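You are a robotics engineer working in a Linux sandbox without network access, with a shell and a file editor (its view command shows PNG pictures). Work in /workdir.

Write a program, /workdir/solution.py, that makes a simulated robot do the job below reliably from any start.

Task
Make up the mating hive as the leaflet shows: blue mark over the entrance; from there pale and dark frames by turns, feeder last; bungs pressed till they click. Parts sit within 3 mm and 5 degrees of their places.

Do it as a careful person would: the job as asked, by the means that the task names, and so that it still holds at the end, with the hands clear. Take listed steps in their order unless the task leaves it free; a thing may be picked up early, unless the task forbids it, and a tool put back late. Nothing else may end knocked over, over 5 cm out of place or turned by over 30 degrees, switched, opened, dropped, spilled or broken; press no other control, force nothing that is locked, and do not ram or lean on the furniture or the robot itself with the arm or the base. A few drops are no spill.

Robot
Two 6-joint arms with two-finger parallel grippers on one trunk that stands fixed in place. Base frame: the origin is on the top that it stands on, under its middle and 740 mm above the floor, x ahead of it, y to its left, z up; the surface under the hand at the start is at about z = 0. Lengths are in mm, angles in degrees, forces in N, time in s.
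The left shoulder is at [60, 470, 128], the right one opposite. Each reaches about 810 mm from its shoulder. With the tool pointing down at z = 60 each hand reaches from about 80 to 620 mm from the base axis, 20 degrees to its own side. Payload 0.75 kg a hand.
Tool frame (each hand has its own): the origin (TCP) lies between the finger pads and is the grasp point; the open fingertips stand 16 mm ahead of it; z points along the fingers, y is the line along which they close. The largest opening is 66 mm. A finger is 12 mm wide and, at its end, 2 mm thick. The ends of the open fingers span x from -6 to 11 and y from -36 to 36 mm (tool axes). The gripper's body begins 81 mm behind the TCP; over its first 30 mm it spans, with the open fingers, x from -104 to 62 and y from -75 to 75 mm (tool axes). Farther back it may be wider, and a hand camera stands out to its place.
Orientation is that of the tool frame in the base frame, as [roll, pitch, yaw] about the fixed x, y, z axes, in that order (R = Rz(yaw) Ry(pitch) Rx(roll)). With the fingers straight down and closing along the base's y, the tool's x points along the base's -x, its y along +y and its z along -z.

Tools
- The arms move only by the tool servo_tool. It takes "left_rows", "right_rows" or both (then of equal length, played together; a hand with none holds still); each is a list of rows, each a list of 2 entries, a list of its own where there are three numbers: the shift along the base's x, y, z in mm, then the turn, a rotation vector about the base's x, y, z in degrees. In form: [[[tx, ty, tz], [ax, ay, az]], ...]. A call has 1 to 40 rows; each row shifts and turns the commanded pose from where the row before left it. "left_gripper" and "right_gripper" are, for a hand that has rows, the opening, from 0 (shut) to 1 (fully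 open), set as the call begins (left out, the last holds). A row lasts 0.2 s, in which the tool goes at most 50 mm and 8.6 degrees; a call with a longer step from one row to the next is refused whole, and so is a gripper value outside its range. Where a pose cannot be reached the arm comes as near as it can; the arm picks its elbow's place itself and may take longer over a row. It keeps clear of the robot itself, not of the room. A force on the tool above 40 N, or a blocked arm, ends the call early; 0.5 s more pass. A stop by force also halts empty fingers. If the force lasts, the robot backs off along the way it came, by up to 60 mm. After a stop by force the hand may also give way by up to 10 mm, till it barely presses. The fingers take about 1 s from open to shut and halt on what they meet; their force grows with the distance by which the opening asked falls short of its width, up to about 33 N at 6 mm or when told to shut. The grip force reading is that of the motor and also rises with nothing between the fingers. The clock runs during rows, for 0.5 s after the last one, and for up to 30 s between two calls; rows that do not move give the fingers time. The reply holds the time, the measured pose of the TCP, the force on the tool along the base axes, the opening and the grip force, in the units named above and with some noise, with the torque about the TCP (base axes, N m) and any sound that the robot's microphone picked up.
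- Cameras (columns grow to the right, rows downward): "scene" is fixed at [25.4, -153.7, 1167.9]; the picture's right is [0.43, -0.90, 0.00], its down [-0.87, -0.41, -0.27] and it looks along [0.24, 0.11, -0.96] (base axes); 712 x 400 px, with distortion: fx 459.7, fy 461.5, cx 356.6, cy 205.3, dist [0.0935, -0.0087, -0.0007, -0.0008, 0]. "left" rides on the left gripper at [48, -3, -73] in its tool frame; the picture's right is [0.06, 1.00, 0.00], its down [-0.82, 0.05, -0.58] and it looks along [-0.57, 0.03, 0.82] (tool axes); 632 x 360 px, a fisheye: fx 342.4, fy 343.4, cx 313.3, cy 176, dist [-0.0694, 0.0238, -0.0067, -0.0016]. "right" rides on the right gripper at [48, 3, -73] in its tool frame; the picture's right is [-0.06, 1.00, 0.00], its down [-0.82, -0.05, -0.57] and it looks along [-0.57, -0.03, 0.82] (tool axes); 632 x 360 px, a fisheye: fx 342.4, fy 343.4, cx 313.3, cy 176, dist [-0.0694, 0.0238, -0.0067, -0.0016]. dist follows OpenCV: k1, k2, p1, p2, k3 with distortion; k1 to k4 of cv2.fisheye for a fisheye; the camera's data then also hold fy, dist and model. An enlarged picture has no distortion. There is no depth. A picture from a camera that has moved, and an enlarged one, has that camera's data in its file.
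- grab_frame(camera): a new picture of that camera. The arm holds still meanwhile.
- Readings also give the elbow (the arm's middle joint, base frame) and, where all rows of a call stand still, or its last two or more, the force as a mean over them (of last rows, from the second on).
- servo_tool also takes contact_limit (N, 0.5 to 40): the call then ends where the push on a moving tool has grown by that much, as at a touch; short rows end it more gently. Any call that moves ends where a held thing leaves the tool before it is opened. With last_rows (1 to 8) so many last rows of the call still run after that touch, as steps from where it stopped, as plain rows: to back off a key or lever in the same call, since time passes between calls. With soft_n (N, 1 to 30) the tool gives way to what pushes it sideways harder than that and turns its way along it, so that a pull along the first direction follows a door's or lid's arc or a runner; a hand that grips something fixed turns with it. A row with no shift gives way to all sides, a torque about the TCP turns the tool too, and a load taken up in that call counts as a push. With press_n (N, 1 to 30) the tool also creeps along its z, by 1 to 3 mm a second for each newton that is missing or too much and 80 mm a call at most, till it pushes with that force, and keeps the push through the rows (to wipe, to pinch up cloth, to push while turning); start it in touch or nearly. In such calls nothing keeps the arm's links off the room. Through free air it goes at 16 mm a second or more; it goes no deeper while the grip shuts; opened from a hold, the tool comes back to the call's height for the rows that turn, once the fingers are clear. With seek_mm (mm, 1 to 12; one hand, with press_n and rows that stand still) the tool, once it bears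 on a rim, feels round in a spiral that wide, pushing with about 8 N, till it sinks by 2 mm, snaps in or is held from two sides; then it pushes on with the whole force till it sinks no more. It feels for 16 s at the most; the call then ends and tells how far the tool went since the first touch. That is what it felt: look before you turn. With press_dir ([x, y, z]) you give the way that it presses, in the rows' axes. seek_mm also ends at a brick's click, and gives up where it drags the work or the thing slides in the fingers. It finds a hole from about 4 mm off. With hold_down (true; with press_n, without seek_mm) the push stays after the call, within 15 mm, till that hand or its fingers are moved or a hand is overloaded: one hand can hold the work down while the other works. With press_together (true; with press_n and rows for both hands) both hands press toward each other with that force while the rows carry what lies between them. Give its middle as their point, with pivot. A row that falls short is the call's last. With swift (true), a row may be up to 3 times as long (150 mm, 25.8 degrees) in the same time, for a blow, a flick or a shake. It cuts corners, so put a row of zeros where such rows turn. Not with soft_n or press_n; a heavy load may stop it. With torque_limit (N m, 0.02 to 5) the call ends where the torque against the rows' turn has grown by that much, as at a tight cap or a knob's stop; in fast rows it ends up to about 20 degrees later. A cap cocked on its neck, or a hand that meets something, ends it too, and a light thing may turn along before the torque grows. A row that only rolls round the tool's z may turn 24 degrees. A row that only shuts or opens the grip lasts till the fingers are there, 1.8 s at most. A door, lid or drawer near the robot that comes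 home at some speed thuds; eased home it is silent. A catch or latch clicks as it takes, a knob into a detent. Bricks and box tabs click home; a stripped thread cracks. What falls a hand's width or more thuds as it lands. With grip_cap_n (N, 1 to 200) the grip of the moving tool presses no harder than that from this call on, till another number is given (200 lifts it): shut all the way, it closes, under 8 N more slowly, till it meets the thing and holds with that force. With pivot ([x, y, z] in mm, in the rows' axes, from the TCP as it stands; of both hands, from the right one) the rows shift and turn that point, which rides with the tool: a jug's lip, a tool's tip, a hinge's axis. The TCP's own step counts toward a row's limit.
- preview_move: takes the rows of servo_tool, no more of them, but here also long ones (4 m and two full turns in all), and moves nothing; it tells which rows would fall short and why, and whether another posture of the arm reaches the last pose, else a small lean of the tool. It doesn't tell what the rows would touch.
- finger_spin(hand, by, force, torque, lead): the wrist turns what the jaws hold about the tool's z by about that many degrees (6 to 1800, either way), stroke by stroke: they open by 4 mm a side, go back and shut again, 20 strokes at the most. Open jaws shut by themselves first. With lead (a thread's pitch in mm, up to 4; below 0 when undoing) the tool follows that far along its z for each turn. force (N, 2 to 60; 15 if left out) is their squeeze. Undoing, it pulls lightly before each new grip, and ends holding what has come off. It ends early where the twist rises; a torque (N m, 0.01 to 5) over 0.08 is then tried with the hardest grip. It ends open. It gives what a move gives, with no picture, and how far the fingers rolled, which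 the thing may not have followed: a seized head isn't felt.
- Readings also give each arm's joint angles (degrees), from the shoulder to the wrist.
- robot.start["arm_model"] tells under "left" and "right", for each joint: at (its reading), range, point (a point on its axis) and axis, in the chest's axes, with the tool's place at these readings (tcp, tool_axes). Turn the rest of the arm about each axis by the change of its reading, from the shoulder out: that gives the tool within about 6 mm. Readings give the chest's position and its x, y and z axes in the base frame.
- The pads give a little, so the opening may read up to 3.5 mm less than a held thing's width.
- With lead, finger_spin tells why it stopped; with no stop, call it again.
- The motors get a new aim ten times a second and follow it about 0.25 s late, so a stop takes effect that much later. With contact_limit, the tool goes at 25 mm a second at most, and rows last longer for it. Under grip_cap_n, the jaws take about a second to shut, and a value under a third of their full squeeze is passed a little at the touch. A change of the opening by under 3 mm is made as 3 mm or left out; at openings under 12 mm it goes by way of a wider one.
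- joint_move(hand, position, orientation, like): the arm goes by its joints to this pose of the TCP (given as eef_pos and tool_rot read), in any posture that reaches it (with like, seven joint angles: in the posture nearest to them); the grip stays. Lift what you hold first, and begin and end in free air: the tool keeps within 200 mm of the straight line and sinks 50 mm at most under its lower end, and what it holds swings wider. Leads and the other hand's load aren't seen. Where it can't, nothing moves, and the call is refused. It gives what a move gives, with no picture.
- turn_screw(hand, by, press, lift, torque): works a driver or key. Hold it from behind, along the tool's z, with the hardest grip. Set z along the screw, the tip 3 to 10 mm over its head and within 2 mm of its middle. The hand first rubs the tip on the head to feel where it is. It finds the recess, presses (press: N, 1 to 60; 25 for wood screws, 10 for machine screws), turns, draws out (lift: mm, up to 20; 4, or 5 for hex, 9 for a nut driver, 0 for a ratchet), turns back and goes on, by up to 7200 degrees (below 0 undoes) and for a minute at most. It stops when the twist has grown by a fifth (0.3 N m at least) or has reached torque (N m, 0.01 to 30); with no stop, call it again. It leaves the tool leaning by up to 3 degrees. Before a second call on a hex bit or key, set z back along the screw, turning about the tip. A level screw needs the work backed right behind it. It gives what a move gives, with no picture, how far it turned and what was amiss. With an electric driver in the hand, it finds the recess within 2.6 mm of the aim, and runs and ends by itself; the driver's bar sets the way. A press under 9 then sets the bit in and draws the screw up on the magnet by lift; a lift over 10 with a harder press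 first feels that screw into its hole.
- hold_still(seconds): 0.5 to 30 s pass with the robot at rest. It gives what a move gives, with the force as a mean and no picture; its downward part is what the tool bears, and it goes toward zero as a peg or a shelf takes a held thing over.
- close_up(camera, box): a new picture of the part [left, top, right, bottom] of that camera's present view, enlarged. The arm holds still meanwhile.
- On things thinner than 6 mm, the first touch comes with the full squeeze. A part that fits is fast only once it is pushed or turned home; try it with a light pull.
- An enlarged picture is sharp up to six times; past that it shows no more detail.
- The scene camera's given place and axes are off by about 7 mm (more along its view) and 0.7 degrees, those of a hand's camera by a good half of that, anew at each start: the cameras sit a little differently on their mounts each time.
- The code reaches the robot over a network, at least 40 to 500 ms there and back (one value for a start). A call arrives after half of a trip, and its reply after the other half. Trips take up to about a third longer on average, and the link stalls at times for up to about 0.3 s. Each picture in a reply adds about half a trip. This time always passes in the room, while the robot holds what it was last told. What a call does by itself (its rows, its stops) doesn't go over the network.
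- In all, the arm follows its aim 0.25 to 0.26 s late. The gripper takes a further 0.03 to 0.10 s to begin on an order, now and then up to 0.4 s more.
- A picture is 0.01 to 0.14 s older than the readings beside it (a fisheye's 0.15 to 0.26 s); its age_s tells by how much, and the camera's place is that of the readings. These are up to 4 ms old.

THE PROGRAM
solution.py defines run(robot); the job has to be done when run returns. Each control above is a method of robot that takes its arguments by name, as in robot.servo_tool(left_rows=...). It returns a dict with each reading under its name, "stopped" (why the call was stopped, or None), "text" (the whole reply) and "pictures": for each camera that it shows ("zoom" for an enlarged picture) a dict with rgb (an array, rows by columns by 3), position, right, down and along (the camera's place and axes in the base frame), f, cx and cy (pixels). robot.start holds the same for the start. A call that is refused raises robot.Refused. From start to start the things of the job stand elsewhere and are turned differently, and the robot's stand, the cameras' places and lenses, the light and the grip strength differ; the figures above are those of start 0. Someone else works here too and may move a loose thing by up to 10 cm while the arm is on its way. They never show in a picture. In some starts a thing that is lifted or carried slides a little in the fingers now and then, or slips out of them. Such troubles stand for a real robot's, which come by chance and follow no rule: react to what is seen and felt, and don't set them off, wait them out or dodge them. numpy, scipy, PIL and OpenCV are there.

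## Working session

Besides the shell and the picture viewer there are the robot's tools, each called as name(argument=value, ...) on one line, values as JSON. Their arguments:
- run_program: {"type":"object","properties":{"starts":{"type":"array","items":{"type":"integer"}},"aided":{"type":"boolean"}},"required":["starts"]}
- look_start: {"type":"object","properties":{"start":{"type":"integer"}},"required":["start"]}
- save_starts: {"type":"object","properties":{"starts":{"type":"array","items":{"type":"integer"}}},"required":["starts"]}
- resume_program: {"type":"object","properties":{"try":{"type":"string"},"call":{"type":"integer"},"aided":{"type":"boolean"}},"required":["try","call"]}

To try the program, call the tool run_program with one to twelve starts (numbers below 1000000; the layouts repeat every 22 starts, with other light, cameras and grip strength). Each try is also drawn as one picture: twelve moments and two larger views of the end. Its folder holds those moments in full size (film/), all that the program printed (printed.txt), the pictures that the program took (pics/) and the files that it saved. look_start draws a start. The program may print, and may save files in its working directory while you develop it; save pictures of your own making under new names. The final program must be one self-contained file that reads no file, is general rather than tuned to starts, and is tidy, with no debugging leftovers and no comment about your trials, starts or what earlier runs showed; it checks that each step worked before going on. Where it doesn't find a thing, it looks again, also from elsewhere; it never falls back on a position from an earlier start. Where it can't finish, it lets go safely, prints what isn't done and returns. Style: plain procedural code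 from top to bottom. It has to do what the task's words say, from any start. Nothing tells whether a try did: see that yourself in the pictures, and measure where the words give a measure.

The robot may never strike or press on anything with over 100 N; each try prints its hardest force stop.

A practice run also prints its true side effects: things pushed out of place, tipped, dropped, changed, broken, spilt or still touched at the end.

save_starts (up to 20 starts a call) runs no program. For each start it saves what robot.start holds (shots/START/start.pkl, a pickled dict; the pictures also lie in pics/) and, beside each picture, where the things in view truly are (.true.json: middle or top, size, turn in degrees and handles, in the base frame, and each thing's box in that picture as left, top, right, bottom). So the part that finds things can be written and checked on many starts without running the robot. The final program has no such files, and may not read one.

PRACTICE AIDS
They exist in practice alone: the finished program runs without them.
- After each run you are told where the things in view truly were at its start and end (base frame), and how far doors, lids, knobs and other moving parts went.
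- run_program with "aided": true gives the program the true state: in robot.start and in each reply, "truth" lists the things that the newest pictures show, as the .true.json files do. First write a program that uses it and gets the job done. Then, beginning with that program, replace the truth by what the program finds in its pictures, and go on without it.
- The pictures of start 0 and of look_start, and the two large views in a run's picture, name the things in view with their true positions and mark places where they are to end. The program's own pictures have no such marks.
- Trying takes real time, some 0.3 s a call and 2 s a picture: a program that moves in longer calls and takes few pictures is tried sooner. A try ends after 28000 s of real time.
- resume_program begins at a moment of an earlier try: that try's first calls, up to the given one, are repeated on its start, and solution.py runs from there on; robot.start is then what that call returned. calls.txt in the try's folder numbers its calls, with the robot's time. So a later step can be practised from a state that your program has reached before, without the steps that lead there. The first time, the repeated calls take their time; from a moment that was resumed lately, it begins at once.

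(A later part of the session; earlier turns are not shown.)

View /workdir/shots/0/pics/000_scene.png

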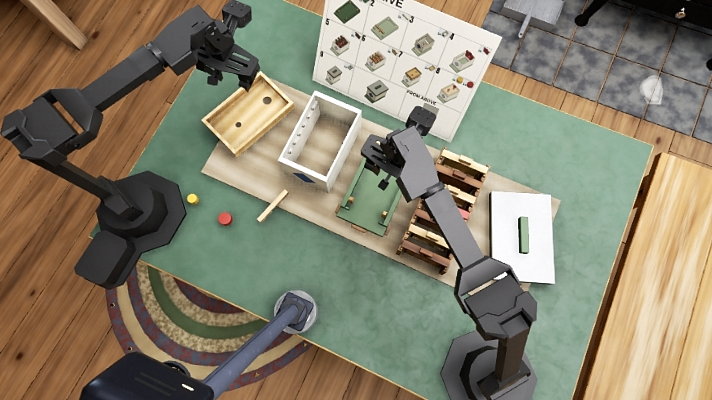

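View /workdir/runs/002_start1/pics/000_scene.png

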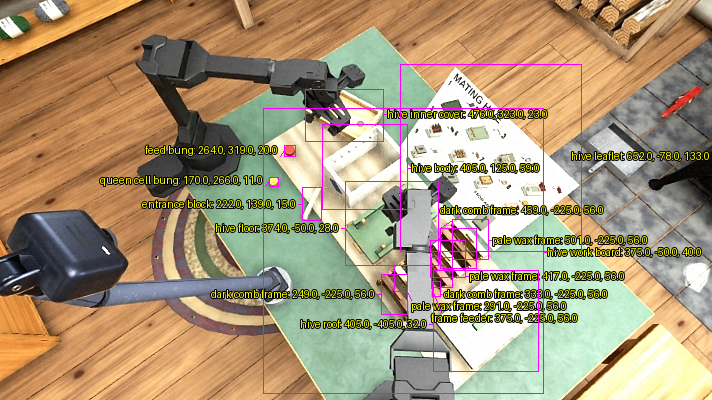

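```bash
cd /workdir; cat > tab.py <<'E'
import json,pickle,sys
import numpy as np
from collections import defaultdict
T=defaultdict(list)
for s in range(20):
    seen={}
    d=json.load(open(f'shots/{s}/pics/000_scene.true.json'))
    for t in d['things']:
        T[t['name']].append((s,t['centre'],t['size'],t['yaw'],t['tilt'],t['foot_top_z'],{k:v for k,v in t.items() if k not in('name','centre','size','yaw','tilt','foot_top_z','box')}))
    p=pickle.load(open(f'shots/{s}/start.pkl','rb'))
    c=p['pictures']['scene']
    print(s,c['position'],c['along'],c['f'],c['rgb'].shape,p['left_eef_pos'],p['right_eef_pos'],p['chest position'],p['arm_model']['left']['point'][0],p['pictures']['left']['f'])
for n,v in T.items():
    if 'frame' in n and 'feeder' not in n: continue
    print(n)
    for x in v: print('  ',*x)
for s in range(20):
    d=json.load(open(f'shots/{s}/pics/000_scene.true.json'))
    fr=sorted([(t['centre'],t['name'][:4],t['yaw']) for t in d['things'] if 'frame' in t['name']])
    print(s,[(n,c[0],c[1],y) for c,n,y in fr])
E
python3 tab.py
```

```text
0 [  25.4 -153.7 1167.9] [ 0.2405  0.1145 -0.9639] 459.7 (400, 712, 3) [400.4, 329.4, 224.8] [342.0, -92.0, 223.3] [-0.0, -0.1, 127.9] [60.0, 470.0, -48.0] 342.4
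1 [  72.4 -278.1 1146.5] [ 0.207   0.2669 -0.9412] 407.3 (400, 712, 3) [352.9, 224.9, 224.1] [332.0, -123.5, 224.2] [0.1, 0.1, 128.0] [60.0, 470.0, -48.0] 342.4
2 [ -10.8 -158.5 1135.7] [ 0.2772  0.0713 -0.9582] 500.3 (400, 712, 3) [369.4, 197.3, 223.9] [350.1, -54.3, 222.4] [0.2, -0.0, 128.0] [60.0, 470.0, -48.0] 342.4
3 [  42.5 -204.  1189. ] [ 0.2164  0.1228 -0.9686] 491.7 (400, 712, 3) [393.0, 247.6, 224.5] [336.6, -110.4, 223.7] [0.1, 0.1, 127.8] [60.0, 470.0, -48.0] 342.4
4 [  89.7 -379.8 1121. ] [ 0.1559  0.2802 -0.9472] 375.1 (400, 712, 3) [381.7, 264.0, 224.7] [277.8, -83.4, 259.9] [-0.0, 0.0, 128.1] [60.0, 470.0, -48.0] 342.4
5 [-234.1  603.8  742.6] [ 0.5478 -0.5554 -0.6257] 461.7 (400, 712, 3) [309.0, 174.3, 280.6] [342.3, -89.6, 222.7] [-0.2, -0.1, 128.1] [60.0, 470.0, -48.0] 342.4
6 [  20.7 -140.3 1109.6] [ 0.2478  0.1163 -0.9618] 447.5 (400, 712, 3) [301.5, 186.3, 248.5] [279.3, -77.1, 259.1] [-0.1, -0.0, 127.9] [60.0, 470.0, -48.0] 342.4
7 [ -59.3 -244.  1202.7] [ 0.2922  0.2391 -0.926 ] 517.6 (400, 712, 3) [292.0, 299.9, 352.5] [391.8, -618.7, 203.2] [0.1, -0.1, 127.8] [60.0, 470.0, -48.0] 342.4
8 [  16.1   18.6 1172.5] [ 0.2567  0.0032 -0.9665] 536.7 (400, 712, 3) [427.3, 336.8, 225.0] [290.2, -2.2, 221.8] [0.1, 0.0, 128.1] [60.0, 470.0, -48.0] 342.4
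9 [ -40.9 -234.2 1121.5] [ 0.3311  0.1949 -0.9233] 433.5 (400, 712, 3) [293.2, 198.9, 268.5] [350.6, -59.1, 224.8] [0.2, -0.2, 127.9] [60.0, 470.0, -48.0] 342.4
10 [ -17.5   95.1 1204.3] [ 0.2462 -0.0546 -0.9677] 487.9 (400, 712, 3) [293.1, 198.4, 273.9] [351.2, -45.1, 222.2] [-0.2, 0.0, 128.1] [60.0, 470.0, -48.0] 342.4
11 [  -5.5 -108.3 1195.8] [ 0.2583  0.0407 -0.9652] 536.7 (400, 712, 3) [356.6, 281.7, 224.6] [282.2, -66.0, 265.0] [0.0, 0.1, 128.0] [60.0, 470.0, -48.0] 342.4
12 [-500.8  837.8  846. ] [ 0.6083 -0.5512 -0.5711] 536.7 (400, 712, 3) [315.3, 162.8, 261.8] [348.7, -60.2, 223.3] [0.1, -0.1, 128.1] [60.0, 470.0, -48.0] 342.4
13 [ -77.3 -230.5 1093.4] [ 0.3176  0.1762 -0.9317] 536.7 (400, 712, 3) [364.8, 204.4, 224.6] [279.6, -77.4, 274.8] [0.0, -0.2, 128.0] [60.0, 470.0, -48.0] 342.4
14 [  93.2 -238.  1135.6] [ 0.1944  0.2356 -0.9522] 409.1 (400, 712, 3) [317.8, 156.6, 223.8] [333.6, -118.7, 254.9] [-0.1, -0.2, 127.8] [60.0, 470.0, -48.0] 342.4
15 [   1.3 -195.8 1146.2] [ 0.2759  0.1553 -0.9486] 440.3 (400, 712, 3) [369.5, 195.9, 224.8] [341.0, -94.4, 223.3] [0.1, -0.1, 128.2] [60.0, 470.0, -48.0] 342.4
16 [ -81.9  -71.3 1146.8] [ 0.3449  0.0141 -0.9385] 536.7 (400, 712, 3) [290.3, 203.7, 298.4] [347.5, -66.6, 222.1] [-0.1, 0.1, 127.9] [60.0, 470.0, -48.0] 342.4
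17 [  80.6  -94.1 1197.7] [ 0.1882  0.0146 -0.982 ] 532.4 (400, 712, 3) [316.5, 160.7, 223.6] [345.7, -78.1, 222.7] [0.1, -0.1, 127.9] [60.0, 470.0, -48.0] 342.4
18 [-131.  -156.8 1140.4] [ 0.3764  0.0983 -0.9212] 536.7 (400, 712, 3) [303.7, 183.7, 293.8] [346.1, -74.4, 223.1] [0.0, 0.2, 128.0] [60.0, 470.0, -48.0] 342.4
19 [ -76.8  -55.8 1119.5] [ 0.285   0.0787 -0.9553] 490.2 (400, 712, 3) [403.1, 327.2, 225.3] [290.3, 1.1, 221.9] [-0.0, 0.0, 128.0] [60.0, 470.0, -48.0] 342.4
entrance block
   0 [212.0, 174.0, 15.0] [104.0, 12.0, 14.0] -18.0 8 [0.0, 29.0] {}
   1 [222.0, 139.0, 15.0] [104.0, 12.0, 14.0] -151.0 8 [0.0, 29.0] {}
   2 [229.0, 189.0, 16.0] [104.0, 12.0, 14.0] -91.0 0 [9.0, 24.0] {}
   3 [272.0, 176.0, 16.0] [104.0, 12.0, 14.0] -130.0 0 [9.0, 24.0] {}
   4 [250.0, 125.0, 16.0] [104.0, 12.0, 14.0] -90.0 0 [9.0, 24.0] {}
   5 [235.0, 180.0, 16.0] [104.0, 12.0, 14.0] 118.0 0 [9.0, 24.0] {}
   6 [250.0, 125.0, 16.0] [104.0, 12.0, 14.0] -90.0 0 [9.0, 24.0] {}
   7 [218.0, 217.0, 16.0] [104.0, 12.0, 14.0] 64.0 0 [9.0, 24.0] {}
   8 [250.0, 175.0, 16.0] [104.0, 12.0, 14.0] -90.0 0 [9.0, 24.0] {}
   9 [283.0, 126.0, 16.0] [104.0, 12.0, 14.0] -91.0 0 [9.0, 24.0] {}
   10 [196.0, 163.0, 16.0] [104.0, 12.0, 14.0] -113.0 0 [9.0, 24.0] {}
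   11 [234.0, 210.0, 16.0] [104.0, 12.0, 14.0] 105.0 0 [9.0, 24.0] {}
   12 [194.0, 153.0, 6.0] [104.0, 12.0, 14.0] -87.0 90 [0.0, 12.0] {}
   13 [210.0, 153.0, 15.0] [104.0, 12.0, 14.0] -19.0 8 [0.0, 29.0] {}
   14 [231.0, 144.0, 16.0] [104.0, 12.0, 14.0] 73.0 0 [9.0, 24.0] {}
   15 [213.0, 116.0, 15.0] [104.0, 12.0, 14.0] 14.0 8 [0.0, 29.0] {}
   16 [250.0, 125.0, 16.0] [104.0, 12.0, 14.0] -90.0 0 [9.0, 24.0] {}
   17 [246.0, 158.0, 16.0] [104.0, 12.0, 14.0] 134.0 0 [9.0, 24.0] {}
   18 [212.0, 194.0, 15.0] [104.0, 12.0, 14.0] -145.0 8 [0.0, 29.0] {}
   19 [184.0, 261.0, 16.0] [104.0, 12.0, 14.0] -10.0 0 [9.0, 24.0] {}
hive body
   0 [405.0, 125.0, 59.0] [130.0, 206.0, 100.0] -90.0 0 [9.0, 109.0] {}
   1 [405.0, 125.0, 59.0] [130.0, 206.0, 100.0] -90.0 0 [9.0, 109.0] {}
   2 [405.0, 125.0, 59.0] [130.0, 206.0, 100.0] -90.0 0 [9.0, 109.0] {}
   3 [440.0, 123.0, 59.0] [130.0, 206.0, 100.0] 98.0 0 [9.0, 109.0] {}
   4 [405.0, 125.0, 59.0] [130.0, 206.0, 100.0] -90.0 0 [9.0, 109.0] {}
   5 [405.0, 125.0, 59.0] [130.0, 206.0, 100.0] -90.0 0 [9.0, 109.0] {}
   6 [405.0, 125.0, 59.0] [130.0, 206.0, 100.0] -90.0 0 [9.0, 109.0] {}
   7 [439.0, 213.0, 59.0] [130.0, 206.0, 100.0] 94.0 0 [9.0, 109.0] {}
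   8 [405.0, 175.0, 59.0] [130.0, 206.0, 100.0] -90.0 0 [9.0, 109.0] {}
   9 [405.0, 125.0, 59.0] [130.0, 206.0, 100.0] -90.0 0 [9.0, 109.0] {}
   10 [374.0, 136.0, 59.0] [130.0, 206.0, 100.0] 95.0 0 [9.0, 109.0] {}
   11 [405.0, 125.0, 59.0] [130.0, 206.0, 100.0] -90.0 0 [9.0, 109.0] {}
   12 [405.0, 125.0, 59.0] [130.0, 206.0, 100.0] -90.0 0 [9.0, 109.0] {}
   13 [405.0, 125.0, 59.0] [130.0, 206.0, 100.0] -90.0 0 [9.0, 109.0] {}
   14 [405.0, 125.0, 59.0] [130.0, 206.0, 100.0] -90.0 0 [9.0, 109.0] {}
   15 [405.0, 125.0, 59.0] [130.0, 206.0, 100.0] -90.0 0 [9.0, 109.0] {}
   16 [405.0, 125.0, 59.0] [130.0, 206.0, 100.0] -90.0 0 [9.0, 109.0] {}
   17 [405.0, 125.0, 59.0] [130.0, 206.0, 100.0] -90.0 0 [9.0, 109.0] {}
   18 [405.0, 125.0, 59.0] [130.0, 206.0, 100.0] -90.0 0 [9.0, 109.0] {}
   19 [355.0, 175.0, 59.0] [130.0, 206.0, 100.0] -90.0 0 [9.0, 109.0] {}
frame feeder
   0 [375.0, -225.0, 56.0] [118.0, 18.0, 85.0] -90.0 0 [13.0, 98.0] {}
   1 [375.0, -225.0, 56.0] [118.0, 18.0, 85.0] -90.0 0 [13.0, 98.0] {}
   2 [375.0, -225.0, 56.0] [118.0, 18.0, 85.0] -90.0 0 [13.0, 98.0] {}
   3 [375.0, -225.0, 56.0] [118.0, 18.0, 85.0] -90.0 0 [13.0, 98.0] {}
   4 [375.0, -225.0, 56.0] [118.0, 18.0, 85.0] -90.0 0 [13.0, 98.0] {}
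   5 [375.0, -225.0, 56.0] [118.0, 18.0, 85.0] -90.0 0 [13.0, 98.0] {}
   6 [375.0, -225.0, 56.0] [118.0, 18.0, 85.0] -90.0 0 [13.0, 98.0] {}
   7 [375.0, -175.0, 56.0] [118.0, 18.0, 85.0] -90.0 0 [13.0, 98.0] {}
   8 [375.0, -175.0, 56.0] [118.0, 18.0, 85.0] -90.0 0 [13.0, 98.0] {}
   9 [375.0, -225.0, 56.0] [118.0, 18.0, 85.0] -90.0 0 [13.0, 98.0] {}
   10 [325.0, -225.0, 56.0] [118.0, 18.0, 85.0] -90.0 0 [13.0, 98.0] {}
   11 [375.0, -225.0, 56.0] [118.0, 18.0, 85.0] -90.0 0 [13.0, 98.0] {}
   12 [375.0, -225.0, 56.0] [118.0, 18.0, 85.0] -90.0 0 [13.0, 98.0] {}
   13 [375.0, -225.0, 56.0] [118.0, 18.0, 85.0] -90.0 0 [13.0, 98.0] {}
   14 [375.0, -225.0, 56.0] [118.0, 18.0, 85.0] -90.0 0 [13.0, 98.0] {}
   15 [375.0, -225.0, 56.0] [118.0, 18.0, 85.0] -90.0 0 [13.0, 98.0] {}
   16 [375.0, -225.0, 56.0] [118.0, 18.0, 85.0] -90.0 0 [13.0, 98.0] {}
   17 [375.0, -225.0, 56.0] [118.0, 18.0, 85.0] -90.0 0 [13.0, 98.0] {}
   18 [375.0, -225.0, 56.0] [118.0, 18.0, 85.0] -90.0 0 [13.0, 98.0] {}
   19 [325.0, -175.0, 56.0] [118.0, 18.0, 85.0] -90.0 0 [13.0, 98.0] {}
hive inner cover
   0 [408.0, 344.0, 27.0] [130.0, 206.0, 35.0] -111.0 0 [9.0, 44.0] {}
   1 [476.0, 323.0, 23.0] [130.0, 206.0, 35.0] -159.0 4 [2.0, 45.0] {}
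   2 [417.0, 329.0, 23.0] [130.0, 206.0, 35.0] -11.0 3 [-1.0, 46.0] {}
   3 [436.0, 362.0, 26.0] [130.0, 206.0, 35.0] -142.0 5 [-1.0, 54.0] {}
   4 [408.0, 336.0, 27.0] [130.0, 206.0, 35.0] -56.0 0 [9.0, 44.0] {}
   5 [446.0, 335.0, 27.0] [130.0, 206.0, 35.0] 159.0 0 [9.0, 44.0] {}
   6 [425.0, 327.0, 23.0] [130.0, 206.0, 35.0] 175.0 3 [0.0, 46.0] {}
   7 [417.0, 401.0, 27.0] [130.0, 206.0, 35.0] -115.0 0 [9.0, 44.0] {}
   8 [436.0, 406.0, 27.0] [130.0, 206.0, 35.0] -45.0 0 [9.0, 44.0] {}
   9 [471.0, 361.0, 23.0] [130.0, 206.0, 35.0] 121.0 3 [1.0, 45.0] {}
   10 [416.0, 360.0, 23.0] [130.0, 206.0, 35.0] -33.0 3 [0.0, 45.0] {}
   11 [440.0, 357.0, 27.0] [130.0, 206.0, 35.0] -146.0 5 [-1.0, 54.0] {}
   12 [357.0, 356.0, 22.0] [130.0, 206.0, 35.0] -5.0 3 [-1.0, 45.0] {}
   13 [444.0, 331.0, 23.0] [130.0, 206.0, 35.0] 5.0 3 [-1.0, 46.0] {}
   14 [470.0, 311.0, 27.0] [130.0, 206.0, 35.0] 5.0 0 [9.0, 44.0] {}
   15 [459.0, 327.0, 23.0] [130.0, 206.0, 35.0] 144.0 2 [2.0, 45.0] {}
   16 [420.0, 354.0, 27.0] [130.0, 206.0, 35.0] -71.0 0 [9.0, 44.0] {}
   17 [478.0, 332.0, 23.0] [130.0, 206.0, 35.0] 154.0 3 [1.0, 45.0] {}
   18 [397.0, 375.0, 22.0] [130.0, 206.0, 35.0] -30.0 3 [-1.0, 46.0] {}
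   19 [373.0, 404.0, 23.0] [130.0, 206.0, 35.0] -88.0 5 [-1.0, 46.0] {}
hive roof
   0 [398.0, -426.0, 32.0] [147.0, 223.0, 46.0] 111.0 0 [9.0, 55.0] {}
   1 [405.0, -405.0, 32.0] [147.0, 223.0, 46.0] -90.0 0 [9.0, 55.0] {}
   2 [498.0, -433.0, 29.0] [147.0, 223.0, 46.0] 142.0 4 [0.0, 58.0] {}
   3 [446.0, -441.0, 32.0] [147.0, 223.0, 46.0] 5.0 0 [9.0, 55.0] {}
   4 [362.0, -434.0, 32.0] [147.0, 223.0, 46.0] 108.0 0 [9.0, 55.0] {}
   5 [503.0, -419.0, 32.0] [147.0, 223.0, 46.0] -66.0 0 [9.0, 55.0] {}
   6 [405.0, -405.0, 32.0] [147.0, 223.0, 46.0] -90.0 0 [9.0, 55.0] {}
   7 [372.0, -391.0, 32.0] [147.0, 223.0, 46.0] -43.0 0 [9.0, 55.0] {}
   8 [447.0, -378.0, 32.0] [147.0, 223.0, 46.0] 84.0 0 [9.0, 55.0] {}
   9 [477.0, -390.0, 32.0] [147.0, 223.0, 46.0] 85.0 0 [9.0, 55.0] {}
   10 [410.0, -438.0, 32.0] [147.0, 223.0, 46.0] 176.0 0 [9.0, 55.0] {}
   11 [410.0, -435.0, 32.0] [147.0, 223.0, 46.0] -15.0 0 [9.0, 55.0] {}
   12 [396.0, -432.0, 32.0] [147.0, 223.0, 46.0] -7.0 0 [9.0, 55.0] {}
   13 [405.0, -405.0, 32.0] [147.0, 223.0, 46.0] -90.0 0 [9.0, 55.0] {}
   14 [405.0, -405.0, 32.0] [147.0, 223.0, 46.0] -90.0 0 [9.0, 55.0] {}
   15 [433.0, -382.0, 32.0] [147.0, 223.0, 46.0] 96.0 0 [9.0, 55.0] {}
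   16 [378.0, -437.0, 32.0] [147.0, 223.0, 46.0] -172.0 0 [9.0, 55.0] {}
   17 [409.0, -427.0, 32.0] [147.0, 223.0, 46.0] -76.0 0 [9.0, 55.0] {}
   18 [450.0, -429.0, 32.0] [147.0, 223.0, 46.0] 16.0 0 [9.0, 55.0] {}
   19 [332.0, -359.0, 32.0] [147.0, 223.0, 46.0] 83.0 0 [9.0, 55.0] {}
feed bung
   0 [131.0, 269.0, 11.0] [32.0, 32.0, 22.0] 16.0 0 [0.0, 22.0] {}
   1 [264.0, 319.0, 20.0] [32.0, 32.0, 22.0] -38.0 0 [9.0, 31.0] {}
   2 [237.0, 429.0, 11.0] [32.0, 32.0, 22.0] -102.0 0 [0.0, 22.0] {}
   3 [77.0, 241.0, 11.0] [32.0, 32.0, 22.0] 159.0 0 [0.0, 22.0] {}
   4 [228.0, 382.0, 20.0] [32.0, 32.0, 22.0] 142.0 0 [9.0, 31.0] {}
   5 [187.0, 329.0, 16.0] [32.0, 32.0, 22.0] 91.0 93 [-5.0, 37.0] {}
   6 [300.0, 282.0, 20.0] [32.0, 32.0, 22.0] 159.0 0 [9.0, 31.0] {}
   7 [257.0, 437.0, 20.0] [32.0, 32.0, 22.0] -84.0 0 [9.0, 31.0] {}
   8 [257.0, 399.0, 20.0] [32.0, 32.0, 22.0] -54.0 0 [9.0, 31.0] {}
   9 [265.0, 283.0, 20.0] [32.0, 32.0, 22.0] 74.0 0 [9.0, 31.0] {}
   10 [182.0, 424.0, 11.0] [32.0, 32.0, 22.0] 53.0 0 [0.0, 22.0] {}
   11 [133.0, 314.0, 11.0] [32.0, 32.0, 22.0] 35.0 0 [0.0, 22.0] {}
   12 [75.0, 311.0, 11.0] [32.0, 32.0, 22.0] -32.0 0 [0.0, 22.0] {}
   13 [232.0, 267.0, 20.0] [32.0, 32.0, 22.0] 19.0 0 [9.0, 31.0] {}
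   14 [203.0, 394.0, 12.0] [32.0, 32.0, 22.0] 110.0 9 [-2.0, 26.0] {}
   15 [267.0, 402.0, 12.0] [32.0, 32.0, 22.0] 10.0 9 [-1.0, 26.0] {}
   16 [210.0, 401.0, 12.0] [32.0, 32.0, 22.0] -88.0 9 [-2.0, 26.0] {}
   17 [174.0, 316.0, 11.0] [32.0, 32.0, 22.0] 114.0 0 [0.0, 22.0] {}
   18 [102.0, 335.0, 11.0] [32.0, 32.0, 22.0] 24.0 0 [0.0, 22.0] {}
   19 [200.0, 398.0, 20.0] [32.0, 32.0, 22.0] -94.0 0 [9.0, 31.0] {}
queen cell bung
   0 [143.0, 369.0, 11.0] [24.0, 24.0, 22.0] 163.0 0 [0.0, 22.0] {}
   1 [170.0, 266.0, 11.0] [24.0, 24.0, 22.0] -70.0 180 [0.0, 22.0] {}
   2 [172.0, 320.0, 11.0] [24.0, 24.0, 22.0] 73.0 0 [0.0, 22.0] {}
   3 [139.0, 320.0, 11.0] [24.0, 24.0, 22.0] -128.0 0 [0.0, 22.0] {}
   4 [200.0, 281.0, 11.0] [24.0, 24.0, 22.0] -95.0 0 [0.0, 22.0] {}
   5 [245.0, 425.0, 11.0] [24.0, 24.0, 22.0] -152.0 0 [0.0, 22.0] {}
   6 [169.0, 250.0, 11.0] [24.0, 24.0, 22.0] -116.0 0 [0.0, 22.0] {}
   7 [179.0, 393.0, 11.0] [24.0, 24.0, 22.0] 90.0 0 [0.0, 22.0] {}
   8 [233.0, 475.0, 11.0] [24.0, 24.0, 22.0] -166.0 0 [0.0, 22.0] {}
   9 [201.0, 409.0, 11.0] [24.0, 24.0, 22.0] 118.0 0 [0.0, 22.0] {}
   10 [85.0, 284.0, 11.0] [24.0, 24.0, 22.0] 28.0 0 [0.0, 22.0] {}
   11 [251.0, 384.0, 20.0] [24.0, 24.0, 22.0] -135.0 0 [9.0, 31.0] {}
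   12 [116.0, 260.0, 11.0] [24.0, 24.0, 22.0] 95.0 0 [0.0, 22.0] {}
   13 [151.0, 270.0, 11.0] [24.0, 24.0, 22.0] -104.0 0 [0.0, 22.0] {}
   14 [153.0, 286.0, 11.0] [24.0, 24.0, 22.0] 47.0 0 [0.0, 22.0] {}
   15 [202.0, 337.0, 11.0] [24.0, 24.0, 22.0] -15.0 0 [0.0, 22.0] {}
   16 [222.0, 278.0, 20.0] [24.0, 24.0, 22.0] -77.0 0 [9.0, 31.0] {}
   17 [154.0, 256.0, 11.0] [24.0, 24.0, 22.0] -84.0 0 [0.0, 22.0] {}
   18 [199.0, 284.0, 12.0] [24.0, 24.0, 22.0] -84.0 45 [-5.0, 29.0] {}
   19 [129.0, 345.0, 11.0] [24.0, 24.0, 22.0] 141.0 0 [0.0, 22.0] {}
hive floor
   0 [374.0, -50.0, 28.0] [130.0, 238.0, 37.0] -90.0 0 [9.0, 46.0] {}
   1 [374.0, -50.0, 28.0] [130.0, 238.0, 37.0] -90.0 0 [9.0, 46.0] {}
   2 [374.0, -50.0, 28.0] [130.0, 238.0, 37.0] -90.0 0 [9.0, 46.0] {}
   3 [374.0, -50.0, 28.0] [130.0, 238.0, 37.0] -90.0 0 [9.0, 46.0] {}
   4 [374.0, -50.0, 28.0] [130.0, 238.0, 37.0] -90.0 0 [9.0, 46.0] {}
   5 [374.0, -50.0, 28.0] [130.0, 238.0, 37.0] -90.0 0 [9.0, 46.0] {}
   6 [374.0, -50.0, 28.0] [130.0, 238.0, 37.0] -90.0 0 [9.0, 46.0] {}
   8 [374.0, 0.0, 28.0] [130.0, 238.0, 37.0] -90.0 0 [9.0, 46.0] {}
   9 [374.0, -50.0, 28.0] [130.0, 238.0, 37.0] -90.0 0 [9.0, 46.0] {}
   10 [324.0, -50.0, 28.0] [130.0, 238.0, 37.0] -90.0 0 [9.0, 46.0] {}
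   11 [374.0, -50.0, 28.0] [130.0, 238.0, 37.0] -90.0 0 [9.0, 46.0] {}
   12 [374.0, -50.0, 28.0] [130.0, 238.0, 37.0] -90.0 0 [9.0, 46.0] {}
   13 [374.0, -50.0, 28.0] [130.0, 238.0, 37.0] -90.0 0 [9.0, 46.0] {}
   14 [374.0, -50.0, 28.0] [130.0, 238.0, 37.0] -90.0 0 [9.0, 46.0] {}
   15 [374.0, -50.0, 28.0] [130.0, 238.0, 37.0] -90.0 0 [9.0, 46.0] {}
   16 [374.0, -50.0, 28.0] [130.0, 238.0, 37.0] -90.0 0 [9.0, 46.0] {}
   17 [374.0, -50.0, 28.0] [130.0, 238.0, 37.0] -90.0 0 [9.0, 46.0] {}
   18 [374.0, -50.0, 28.0] [130.0, 238.0, 37.0] -90.0 0 [9.0, 46.0] {}
   19 [324.0, 0.0, 28.0] [130.0, 238.0, 37.0] -90.0 0 [9.0, 46.0] {}
hive work board
   0 [375.0, -50.0, 40.0] [880.0, 320.0, 80.0] -90.0 0 [0.0, 80.0] {}
   1 [375.0, -50.0, 40.0] [880.0, 320.0, 80.0] -90.0 0 [0.0, 80.0] {}
   2 [375.0, -50.0, 40.0] [880.0, 320.0, 80.0] -90.0 0 [0.0, 80.0] {}
   3 [375.0, -50.0, 40.0] [880.0, 320.0, 80.0] -90.0 0 [0.0, 80.0] {}
   4 [375.0, -50.0, 40.0] [880.0, 320.0, 80.0] -90.0 0 [0.0, 80.0] {}
   5 [375.0, -50.0, 40.0] [880.0, 320.0, 80.0] -90.0 0 [0.0, 80.0] {}
   6 [375.0, -50.0, 40.0] [880.0, 320.0, 80.0] -90.0 0 [0.0, 80.0] {}
   8 [375.0, 0.0, 40.0] [880.0, 320.0, 80.0] -90.0 0 [0.0, 80.0] {}
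   9 [375.0, -50.0, 40.0] [880.0, 320.0, 80.0] -90.0 0 [0.0, 80.0] {}
   10 [325.0, -50.0, 40.0] [880.0, 320.0, 80.0] -90.0 0 [0.0, 80.0] {}
   11 [375.0, -50.0, 40.0] [880.0, 320.0, 80.0] -90.0 0 [0.0, 80.0] {}
   12 [375.0, -50.0, 40.0] [880.0, 320.0, 80.0] -90.0 0 [0.0, 80.0] {}
   13 [375.0, -50.0, 40.0] [880.0, 320.0, 80.0] -90.0 0 [0.0, 80.0] {}
   14 [375.0, -50.0, 40.0] [880.0, 320.0, 80.0] -90.0 0 [0.0, 80.0] {}
   15 [375.0, -50.0, 40.0] [880.0, 320.0, 80.0] -90.0 0 [0.0, 80.0] {}
   16 [375.0, -50.0, 40.0] [880.0, 320.0, 80.0] -90.0 0 [0.0, 80.0] {}
   17 [375.0, -50.0, 40.0] [880.0, 320.0, 80.0] -90.0 0 [0.0, 80.0] {}
   18 [375.0, -50.0, 40.0] [880.0, 320.0, 80.0] -90.0 0 [0.0, 80.0] {}
   19 [325.0, 0.0, 40.0] [880.0, 320.0, 80.0] -90.0 0 [0.0, 80.0] {}
hive leaflet
   0 [671.0, 31.0, 133.0] [420.0, 193.0, 265.0] -92.0 0 [0.0, 265.0] {}
   1 [652.0, -78.0, 133.0] [420.0, 193.0, 265.0] -89.0 0 [0.0, 265.0] {}
   2 [669.0, -59.0, 133.0] [420.0, 193.0, 265.0] -87.0 0 [0.0, 265.0] {}
   3 [673.0, -58.0, 133.0] [420.0, 193.0, 265.0] -89.0 0 [0.0, 265.0] {}
   4 [667.0, -17.0, 133.0] [420.0, 193.0, 265.0] -87.0 0 [0.0, 265.0] {}
   5 [675.0, -14.0, 133.0] [420.0, 193.0, 265.0] -88.0 0 [0.0, 265.0] {}
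   6 [669.0, -91.0, 133.0] [420.0, 193.0, 265.0] -94.0 0 [0.0, 265.0] {}
   8 [680.0, -34.0, 133.0] [420.0, 193.0, 265.0] -91.0 0 [0.0, 265.0] {}
   9 [668.0, -72.0, 133.0] [420.0, 193.0, 265.0] -91.0 0 [0.0, 265.0] {}
   10 [611.0, -26.0, 133.0] [420.0, 193.0, 265.0] -93.0 0 [0.0, 265.0] {}
   11 [662.0, -29.0, 133.0] [420.0, 193.0, 265.0] -88.0 0 [0.0, 265.0] {}
   12 [682.0, -44.0, 133.0] [420.0, 193.0, 265.0] -90.0 0 [0.0, 265.0] {}
   13 [657.0, -164.0, 133.0] [420.0, 193.0, 265.0] -92.0 0 [0.0, 265.0] {}
   14 [663.0, -89.0, 133.0] [420.0, 193.0, 265.0] -93.0 0 [0.0, 265.0] {}
   15 [671.0, -90.0, 133.0] [420.0, 193.0, 265.0] -90.0 0 [0.0, 265.0] {}
   16 [665.0, -49.0, 133.0] [420.0, 193.0, 265.0] -88.0 0 [0.0, 265.0] {}
   17 [661.0, -55.0, 133.0] [420.0, 193.0, 265.0] -93.0 0 [0.0, 265.0] {}
   18 [665.0, -38.0, 133.0] [420.0, 193.0, 265.0] -88.0 0 [0.0, 265.0] {}
   19 [632.0, -67.0, 133.0] [420.0, 193.0, 265.0] -90.0 0 [0.0, 265.0] {}
0 [('dark', 249.0, -225.0, -90.0), ('pale', 291.0, -225.0, -90.0), ('dark', 333.0, -225.0, -90.0), ('fram', 375.0, -225.0, -90.0), ('pale', 417.0, -225.0, -90.0), ('dark', 459.0, -225.0, -90.0), ('pale', 501.0, -225.0, -90.0)]
1 [('dark', 249.0, -225.0, -90.0), ('pale', 291.0, -225.0, -90.0), ('dark', 333.0, -225.0, -90.0), ('fram', 375.0, -225.0, -90.0), ('pale', 417.0, -225.0, -90.0), ('dark', 459.0, -225.0, -90.0), ('pale', 501.0, -225.0, -90.0)]
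2 [('dark', 249.0, -225.0, -90.0), ('pale', 291.0, -225.0, -90.0), ('dark', 333.0, -225.0, -90.0), ('fram', 375.0, -225.0, -90.0), ('pale', 417.0, -225.0, -90.0), ('dark', 459.0, -225.0, -90.0), ('pale', 501.0, -225.0, -90.0)]
3 [('dark', 249.0, -225.0, -90.0), ('pale', 291.0, -225.0, -90.0), ('dark', 333.0, -225.0, -90.0), ('fram', 375.0, -225.0, -90.0), ('pale', 417.0, -225.0, -90.0), ('dark', 459.0, -225.0, -90.0), ('pale', 501.0, -225.0, -90.0)]
4 [('dark', 249.0, -225.0, -90.0), ('pale', 291.0, -225.0, -90.0), ('dark', 333.0, -225.0, -90.0), ('fram', 375.0, -225.0, -90.0), ('pale', 417.0, -225.0, -90.0), ('dark', 459.0, -225.0, -90.0), ('pale', 501.0, -225.0, -90.0)]
5 [('dark', 249.0, -225.0, -90.0), ('pale', 291.0, -225.0, -90.0), ('dark', 333.0, -225.0, -90.0), ('fram', 375.0, -225.0, -90.0), ('pale', 417.0, -225.0, -90.0), ('dark', 459.0, -225.0, -90.0), ('pale', 501.0, -225.0, -90.0)]
6 [('dark', 249.0, -225.0, -90.0), ('pale', 291.0, -225.0, -90.0), ('dark', 333.0, -225.0, -90.0), ('fram', 375.0, -225.0, -90.0), ('pale', 417.0, -225.0, -90.0), ('dark', 459.0, -225.0, -90.0), ('pale', 501.0, -225.0, -90.0)]
7 [('dark', 249.0, -175.0, -90.0), ('pale', 291.0, -175.0, -90.0), ('dark', 333.0, -175.0, -90.0), ('fram', 375.0, -175.0, -90.0), ('pale', 417.0, -175.0, -90.0), ('dark', 459.0, -175.0, -90.0), ('pale', 501.0, -175.0, -90.0)]
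8 [('dark', 249.0, -175.0, -90.0), ('pale', 291.0, -175.0, -90.0), ('dark', 333.0, -175.0, -90.0), ('fram', 375.0, -175.0, -90.0), ('pale', 417.0, -175.0, -90.0), ('dark', 459.0, -175.0, -90.0), ('pale', 501.0, -175.0, -90.0)]
9 [('dark', 249.0, -225.0, -90.0), ('pale', 291.0, -225.0, -90.0), ('dark', 333.0, -225.0, -90.0), ('fram', 375.0, -225.0, -90.0), ('pale', 417.0, -225.0, -90.0), ('dark', 459.0, -225.0, -90.0), ('pale', 501.0, -225.0, -90.0)]
10 [('dark', 199.0, -225.0, -90.0), ('pale', 241.0, -225.0, -90.0), ('dark', 283.0, -225.0, -90.0), ('fram', 325.0, -225.0, -90.0), ('pale', 367.0, -225.0, -90.0), ('dark', 409.0, -225.0, -90.0), ('pale', 451.0, -225.0, -90.0)]
11 [('dark', 249.0, -225.0, -90.0), ('pale', 291.0, -225.0, -90.0), ('dark', 333.0, -225.0, -90.0), ('fram', 375.0, -225.0, -90.0), ('pale', 417.0, -225.0, -90.0), ('dark', 459.0, -225.0, -90.0), ('pale', 501.0, -225.0, -90.0)]
12 [('dark', 249.0, -225.0, -90.0), ('pale', 291.0, -225.0, -90.0), ('dark', 333.0, -225.0, -90.0), ('fram', 375.0, -225.0, -90.0), ('pale', 417.0, -225.0, -90.0), ('dark', 459.0, -225.0, -90.0), ('pale', 501.0, -225.0, -90.0)]
13 [('dark', 249.0, -225.0, -90.0), ('pale', 291.0, -225.0, -90.0), ('dark', 333.0, -225.0, -90.0), ('fram', 375.0, -225.0, -90.0), ('pale', 417.0, -225.0, -90.0), ('dark', 459.0, -225.0, -90.0), ('pale', 501.0, -225.0, -90.0)]
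14 [('dark', 249.0, -225.0, -90.0), ('pale', 291.0, -225.0, -90.0), ('dark', 333.0, -225.0, -90.0), ('fram', 375.0, -225.0, -90.0), ('pale', 417.0, -225.0, -90.0), ('dark', 459.0, -225.0, -90.0), ('pale', 501.0, -225.0, -90.0)]
15 [('dark', 249.0, -225.0, -90.0), ('pale', 291.0, -225.0, -90.0), ('dark', 333.0, -225.0, -90.0), ('fram', 375.0, -225.0, -90.0), ('pale', 417.0, -225.0, -90.0), ('dark', 459.0, -225.0, -90.0), ('pale', 501.0, -225.0, -90.0)]
16 [('dark', 249.0, -225.0, -90.0), ('pale', 291.0, -225.0, -90.0), ('dark', 333.0, -225.0, -90.0), ('fram', 375.0, -225.0, -90.0), ('pale', 417.0, -225.0, -90.0), ('dark', 459.0, -225.0, -90.0), ('pale', 501.0, -225.0, -90.0)]
17 [('dark', 249.0, -225.0, -90.0), ('pale', 291.0, -225.0, -90.0), ('dark', 333.0, -225.0, -90.0), ('fram', 375.0, -225.0, -90.0), ('pale', 417.0, -225.0, -90.0), ('dark', 459.0, -225.0, -90.0), ('pale', 501.0, -225.0, -90.0)]
18 [('dark', 249.0, -225.0, -90.0), ('pale', 291.0, -225.0, -90.0), ('dark', 333.0, -225.0, -90.0), ('fram', 375.0, -225.0, -90.0), ('pale', 417.0, -225.0, -90.0), ('dark', 459.0, -225.0, -90.0), ('pale', 501.0, -225.0, -90.0)]
19 [('dark', 199.0, -175.0, -90.0), ('pale', 241.0, -175.0, -90.0), ('dark', 283.0, -175.0, -90.0), ('fram', 325.0, -175.0, -90.0), ('pale', 367.0, -175.0, -90.0), ('dark', 409.0, -175.0, -90.0), ('pale', 451.0, -175.0, -90.0)]
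```

```bash
cd /workdir; mkdir -p v; python3 -c "
import cv2,numpy as np
for k in range(0,20,6):
    ims=[cv2.resize(cv2.imread(f'shots/{s}/pics/000_scene.png'),(712,400)) for s in range(k,min(k+6,20))]
    while len(ims)<6: ims.append(ims[0]*0)
    cv2.imwrite(f'v/m{k}.png',np.vstack([np.hstack(ims[i:i+2]) for i in (0,2,4)]))
"
```

```text
(no output)
```

View /workdir/v/m0.png

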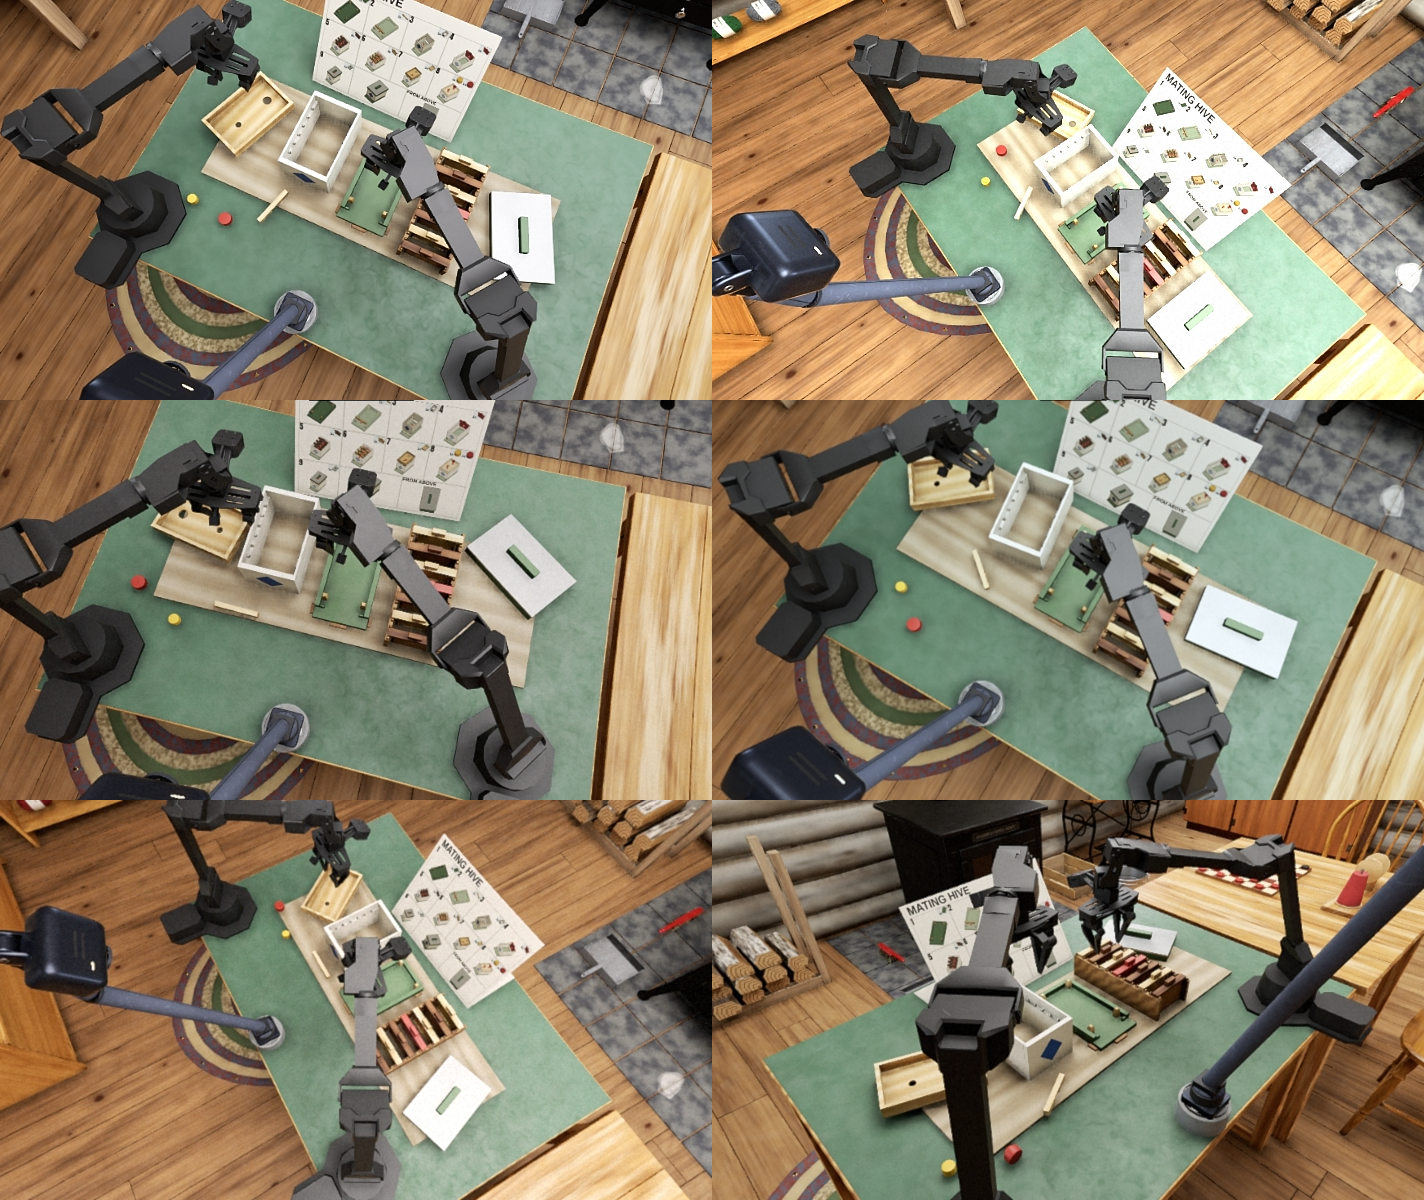

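```bash
cd /workdir; cat > solution.py <<'E'
import numpy as np, cv2
from scipy.spatial.transform import Rotation as Ro
def run(robot):
    r=robot.servo_tool(left_rows=[[[-20,25,10],[0,0,0]]]*8, right_rows=[[[-20,-45,10],[0,0,0]]]*8)
    print(r['text'])
    r=robot.grab_frame(camera='scene'); print(r['text']); print(r.keys())
    for b in ([300,0,510,150],[310,0,410,60],[390,0,500,80],[310,40,410,110],[390,60,500,145],[330,130,410,240],[270,85,370,195],[390,145,500,280],[195,65,300,160],[180,180,300,230]):
        r=robot.close_up(camera='scene',box=b)
        z=r['pictures']['zoom']
        print({k:(v if k!='rgb' else v.shape) for k,v in z.items()})
E
```

```text
(no output)
```

run_program(starts=[0])

```text
start 0: the program crashed; ended at 0 s after 1 calls; force stops 0; side effects: none; picture: runs/003_start0/film.png
truly, at the start (base frame, mm): entrance block middle [212.0, 174.0, 15.0], turned -18.0 degrees; hive body middle [405.0, 125.0, 59.0], turned -90.0 degrees; pale wax frame middle [417.0, -225.0, 56.0], turned -90.0 degrees; dark comb frame middle [249.0, -225.0, 56.0], turned -90.0 degrees; pale wax frame middle [291.0, -225.0, 56.0], turned -90.0 degrees; dark comb frame middle [333.0, -225.0, 56.0], turned -90.0 degrees; pale wax frame middle [501.0, -225.0, 56.0], turned -90.0 degrees; dark comb frame middle [459.0, -225.0, 56.0], turned -90.0 degrees; frame feeder middle [375.0, -225.0, 56.0], turned -90.0 degrees; hive inner cover middle [408.0, 344.0, 27.0], turned -111.0 degrees; hive roof middle [398.0, -426.0, 32.0], turned 111.0 degrees; feed bung middle [131.0, 269.0, 11.0], turned 16.0 degrees; queen cell bung middle [143.0, 369.0, 11.0], turned 163.0 degrees; hive floor middle [374.0, -50.0, 28.0], turned -90.0 degrees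; hive work board middle [375.0, -50.0, 40.0], turned -90.0 degrees; hive leaflet middle [671.0, 31.0, 133.0], turned -92.0 degrees
truly, at the end (base frame, mm): entrance block middle [212.0, 174.0, 15.0], turned -18.0 degrees; hive body middle [405.0, 125.0, 59.0], turned -90.0 degrees; pale wax frame middle [417.0, -225.0, 56.0], turned -90.0 degrees; dark comb frame middle [249.0, -225.0, 56.0], turned -90.0 degrees; pale wax frame middle [291.0, -225.0, 56.0], turned -90.0 degrees; dark comb frame middle [333.0, -225.0, 56.0], turned -90.0 degrees; pale wax frame middle [501.0, -225.0, 56.0], turned -90.0 degrees; dark comb frame middle [459.0, -225.0, 56.0], turned -90.0 degrees; frame feeder middle [375.0, -225.0, 56.0], turned -90.0 degrees; hive inner cover middle [408.0, 344.0, 27.0], turned -111.0 degrees; hive roof middle [398.0, -426.0, 32.0], turned 111.0 degrees; feed bung middle [131.0, 269.0, 11.0], turned 16.0 degrees; queen cell bung middle [143.0, 369.0, 11.0], turned 163.0 degrees; hive floor middle [374.0, -50.0, 28.0], turned -90.0 degrees; hive work board middle [375.0, -50.0, 40.0], turned -90.0 degrees; hive leaflet middle [671.0, 31.0, 133.0], turned -92.0 degrees
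Traceback (most recent call last):
  File "solution.py", line 4, in run
    r=robot.servo_tool(left_rows=[[[-20,25,10],[0,0,0]]]*8, right_rows=[[[-20,-45,10],[0,0,0]]]*8)
Refused: row 1 steps farther than a row can; nothing moved
```

```bash
cd /workdir; sed -i 's/\[-20,-45,10\],\[0,0,0\]\]\]\*8/[-20,-42,10],[0,0,0]]]*8/' solution.py
```

```text
(no output)
```

run_program(starts=[0])

```text
start 0: the program ran to its end; ended at 3 s after 12 calls; force stops 0; side effects: none; picture: runs/004_start0/film.png
truly, at the start (base frame, mm): entrance block middle [212.0, 174.0, 15.0], turned -18.0 degrees; hive body middle [405.0, 125.0, 59.0], turned -90.0 degrees; pale wax frame middle [417.0, -225.0, 56.0], turned -90.0 degrees; dark comb frame middle [249.0, -225.0, 56.0], turned -90.0 degrees; pale wax frame middle [291.0, -225.0, 56.0], turned -90.0 degrees; dark comb frame middle [333.0, -225.0, 56.0], turned -90.0 degrees; pale wax frame middle [501.0, -225.0, 56.0], turned -90.0 degrees; dark comb frame middle [459.0, -225.0, 56.0], turned -90.0 degrees; frame feeder middle [375.0, -225.0, 56.0], turned -90.0 degrees; hive inner cover middle [408.0, 344.0, 27.0], turned -111.0 degrees; hive roof middle [398.0, -426.0, 32.0], turned 111.0 degrees; feed bung middle [131.0, 269.0, 11.0], turned 16.0 degrees; queen cell bung middle [143.0, 369.0, 11.0], turned 163.0 degrees; hive floor middle [374.0, -50.0, 28.0], turned -90.0 degrees; hive work board middle [375.0, -50.0, 40.0], turned -90.0 degrees; hive leaflet middle [671.0, 31.0, 133.0], turned -92.0 degrees
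truly, at the end (base frame, mm): entrance block middle [212.0, 174.0, 15.0], turned -18.0 degrees; hive body middle [405.0, 125.0, 59.0], turned -90.0 degrees; pale wax frame middle [417.0, -225.0, 56.0], turned -90.0 degrees; dark comb frame middle [249.0, -225.0, 56.0], turned -90.0 degrees; pale wax frame middle [291.0, -225.0, 56.0], turned -90.0 degrees; dark comb frame middle [333.0, -225.0, 56.0], turned -90.0 degrees; pale wax frame middle [501.0, -225.0, 56.0], turned -90.0 degrees; dark comb frame middle [459.0, -225.0, 56.0], turned -90.0 degrees; frame feeder middle [375.0, -225.0, 56.0], turned -90.0 degrees; hive inner cover middle [408.0, 344.0, 27.0], turned -111.0 degrees; hive roof middle [398.0, -426.0, 32.0], turned 111.0 degrees; feed bung middle [131.0, 269.0, 11.0], turned 16.0 degrees; queen cell bung middle [143.0, 369.0, 11.0], turned 163.0 degrees
-0.9029,  0.    ]), 'down': array([-0.8703, -0.4144, -0.2664]), 'along': array([ 0.2405,  0.1145, -0.9639]), 'f': 1250.2, 'cx': 226.3, 'cy': 545.6, 'age_s': 0.057, 'rgb': (398, 712, 3)}
{'position': array([  25.4, -153.7, 1167.9]), 'right': array([ 0.4299, -0.9029,  0.    ]), 'down': array([-0.8703, -0.4144, -0.2664]), 'along': array([ 0.2405,  0.1145, -0.9639]), 'f': 3174.7, 'cx': 332.4, 'cy': 1386.8, 'age_s': 0.07, 'rgb': (398, 712, 3)}
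{'position': array([  25.4, -153.7, 1167.9]), 'right': array([ 0.4299, -0.9029,  0.    ]), 'down': array([-0.8703, -0.4144, -0.2664]), 'along': array([ 0.2405,  0.1145, -0.9639]), 'f': 2347.9, 'cx': -88.8, 'cy': 1025.2, 'age_s': 0.083, 'rgb': (398, 712, 3)}
{'position': array([  25.4, -153.7, 1167.9]), 'right': array([ 0.4299, -0.9029,  0.    ]), 'down': array([-0.8703, -0.4144, -0.2664]), 'along': array([ 0.2405,  0.1145, -0.9639]), 'f': 2680.2, 'cx': 336.0, 'cy': 948.0, 'age_s': 0.097, 'rgb': (398, 712, 3)}
{'position': array([  25.4, -153.7, 1167.9]), 'right': array([ 0.4299, -0.9029,  0.    ]), 'down': array([-0.8703, -0.4144, -0.2664]), 'along': array([ 0.2405,  0.1145, -0.9639]), 'f': 2179.9, 'cx': -59.3, 'cy': 679.5, 'age_s': 0.043, 'rgb': (398, 712, 3)}
{'position': array([  25.4, -153.7, 1167.9]), 'right': array([ 0.4299, -0.9029,  0.    ]), 'down': array([-0.8703, -0.4144, -0.2664]), 'along': array([ 0.2405,  0.1145, -0.9639]), 'f': 1672.2, 'cx': 307.2, 'cy': 272.0, 'age_s': 0.056, 'rgb': (398, 712, 3)}
{'position': array([  25.4, -153.7, 1167.9]), 'right': array([ 0.4299, -0.9029,  0.    ]), 'down': array([-0.8703, -0.4144, -0.2664]), 'along': array([ 0.2405,  0.1145, -0.9639]), 'f': 1680.9, 'cx': 489.2, 'cy': 435.0, 'age_s': 0.069, 'rgb': (398, 712, 3)}
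{'position': array([  25.4, -153.7, 1167.9]), 'right': array([ 0.4299, -0.9029,  0.    ]), 'down': array([-0.8703, -0.4144, -0.2664]), 'along': array([ 0.2405,  0.1145, -0.9639]), 'f': 1362.7, 'cx': 95.6, 'cy': 177.6, 'age_s': 0.083, 'rgb': (398, 712, 3)}
{'position': array([  25.4, -153.7, 1167.9]), 'right': array([ 0.4299, -0.9029,  0.    ]), 'down': array([-0.8703, -0.4144, -0.2664]), 'along': array([ 0.2405,  0.1145, -0.9639]), 'f': 1949.8, 'cx': 812.9, 'cy': 586.5, 'age_s': 0.096, 'rgb': (398, 712, 3)}
{'position': array([  25.4, -153.7, 1167.9]), 'right': array([ 0.4299, -0.9029,  0.    ]), 'down': array([-0.8703, -0.4144, -0.2664]), 'along': array([ 0.2405,  0.1145, -0.9639]), 'f': 2781.1, 'cx': 1053.4, 'cy': 200.4, 'age_s': 0.042, 'rgb': (398, 712, 3)}
```

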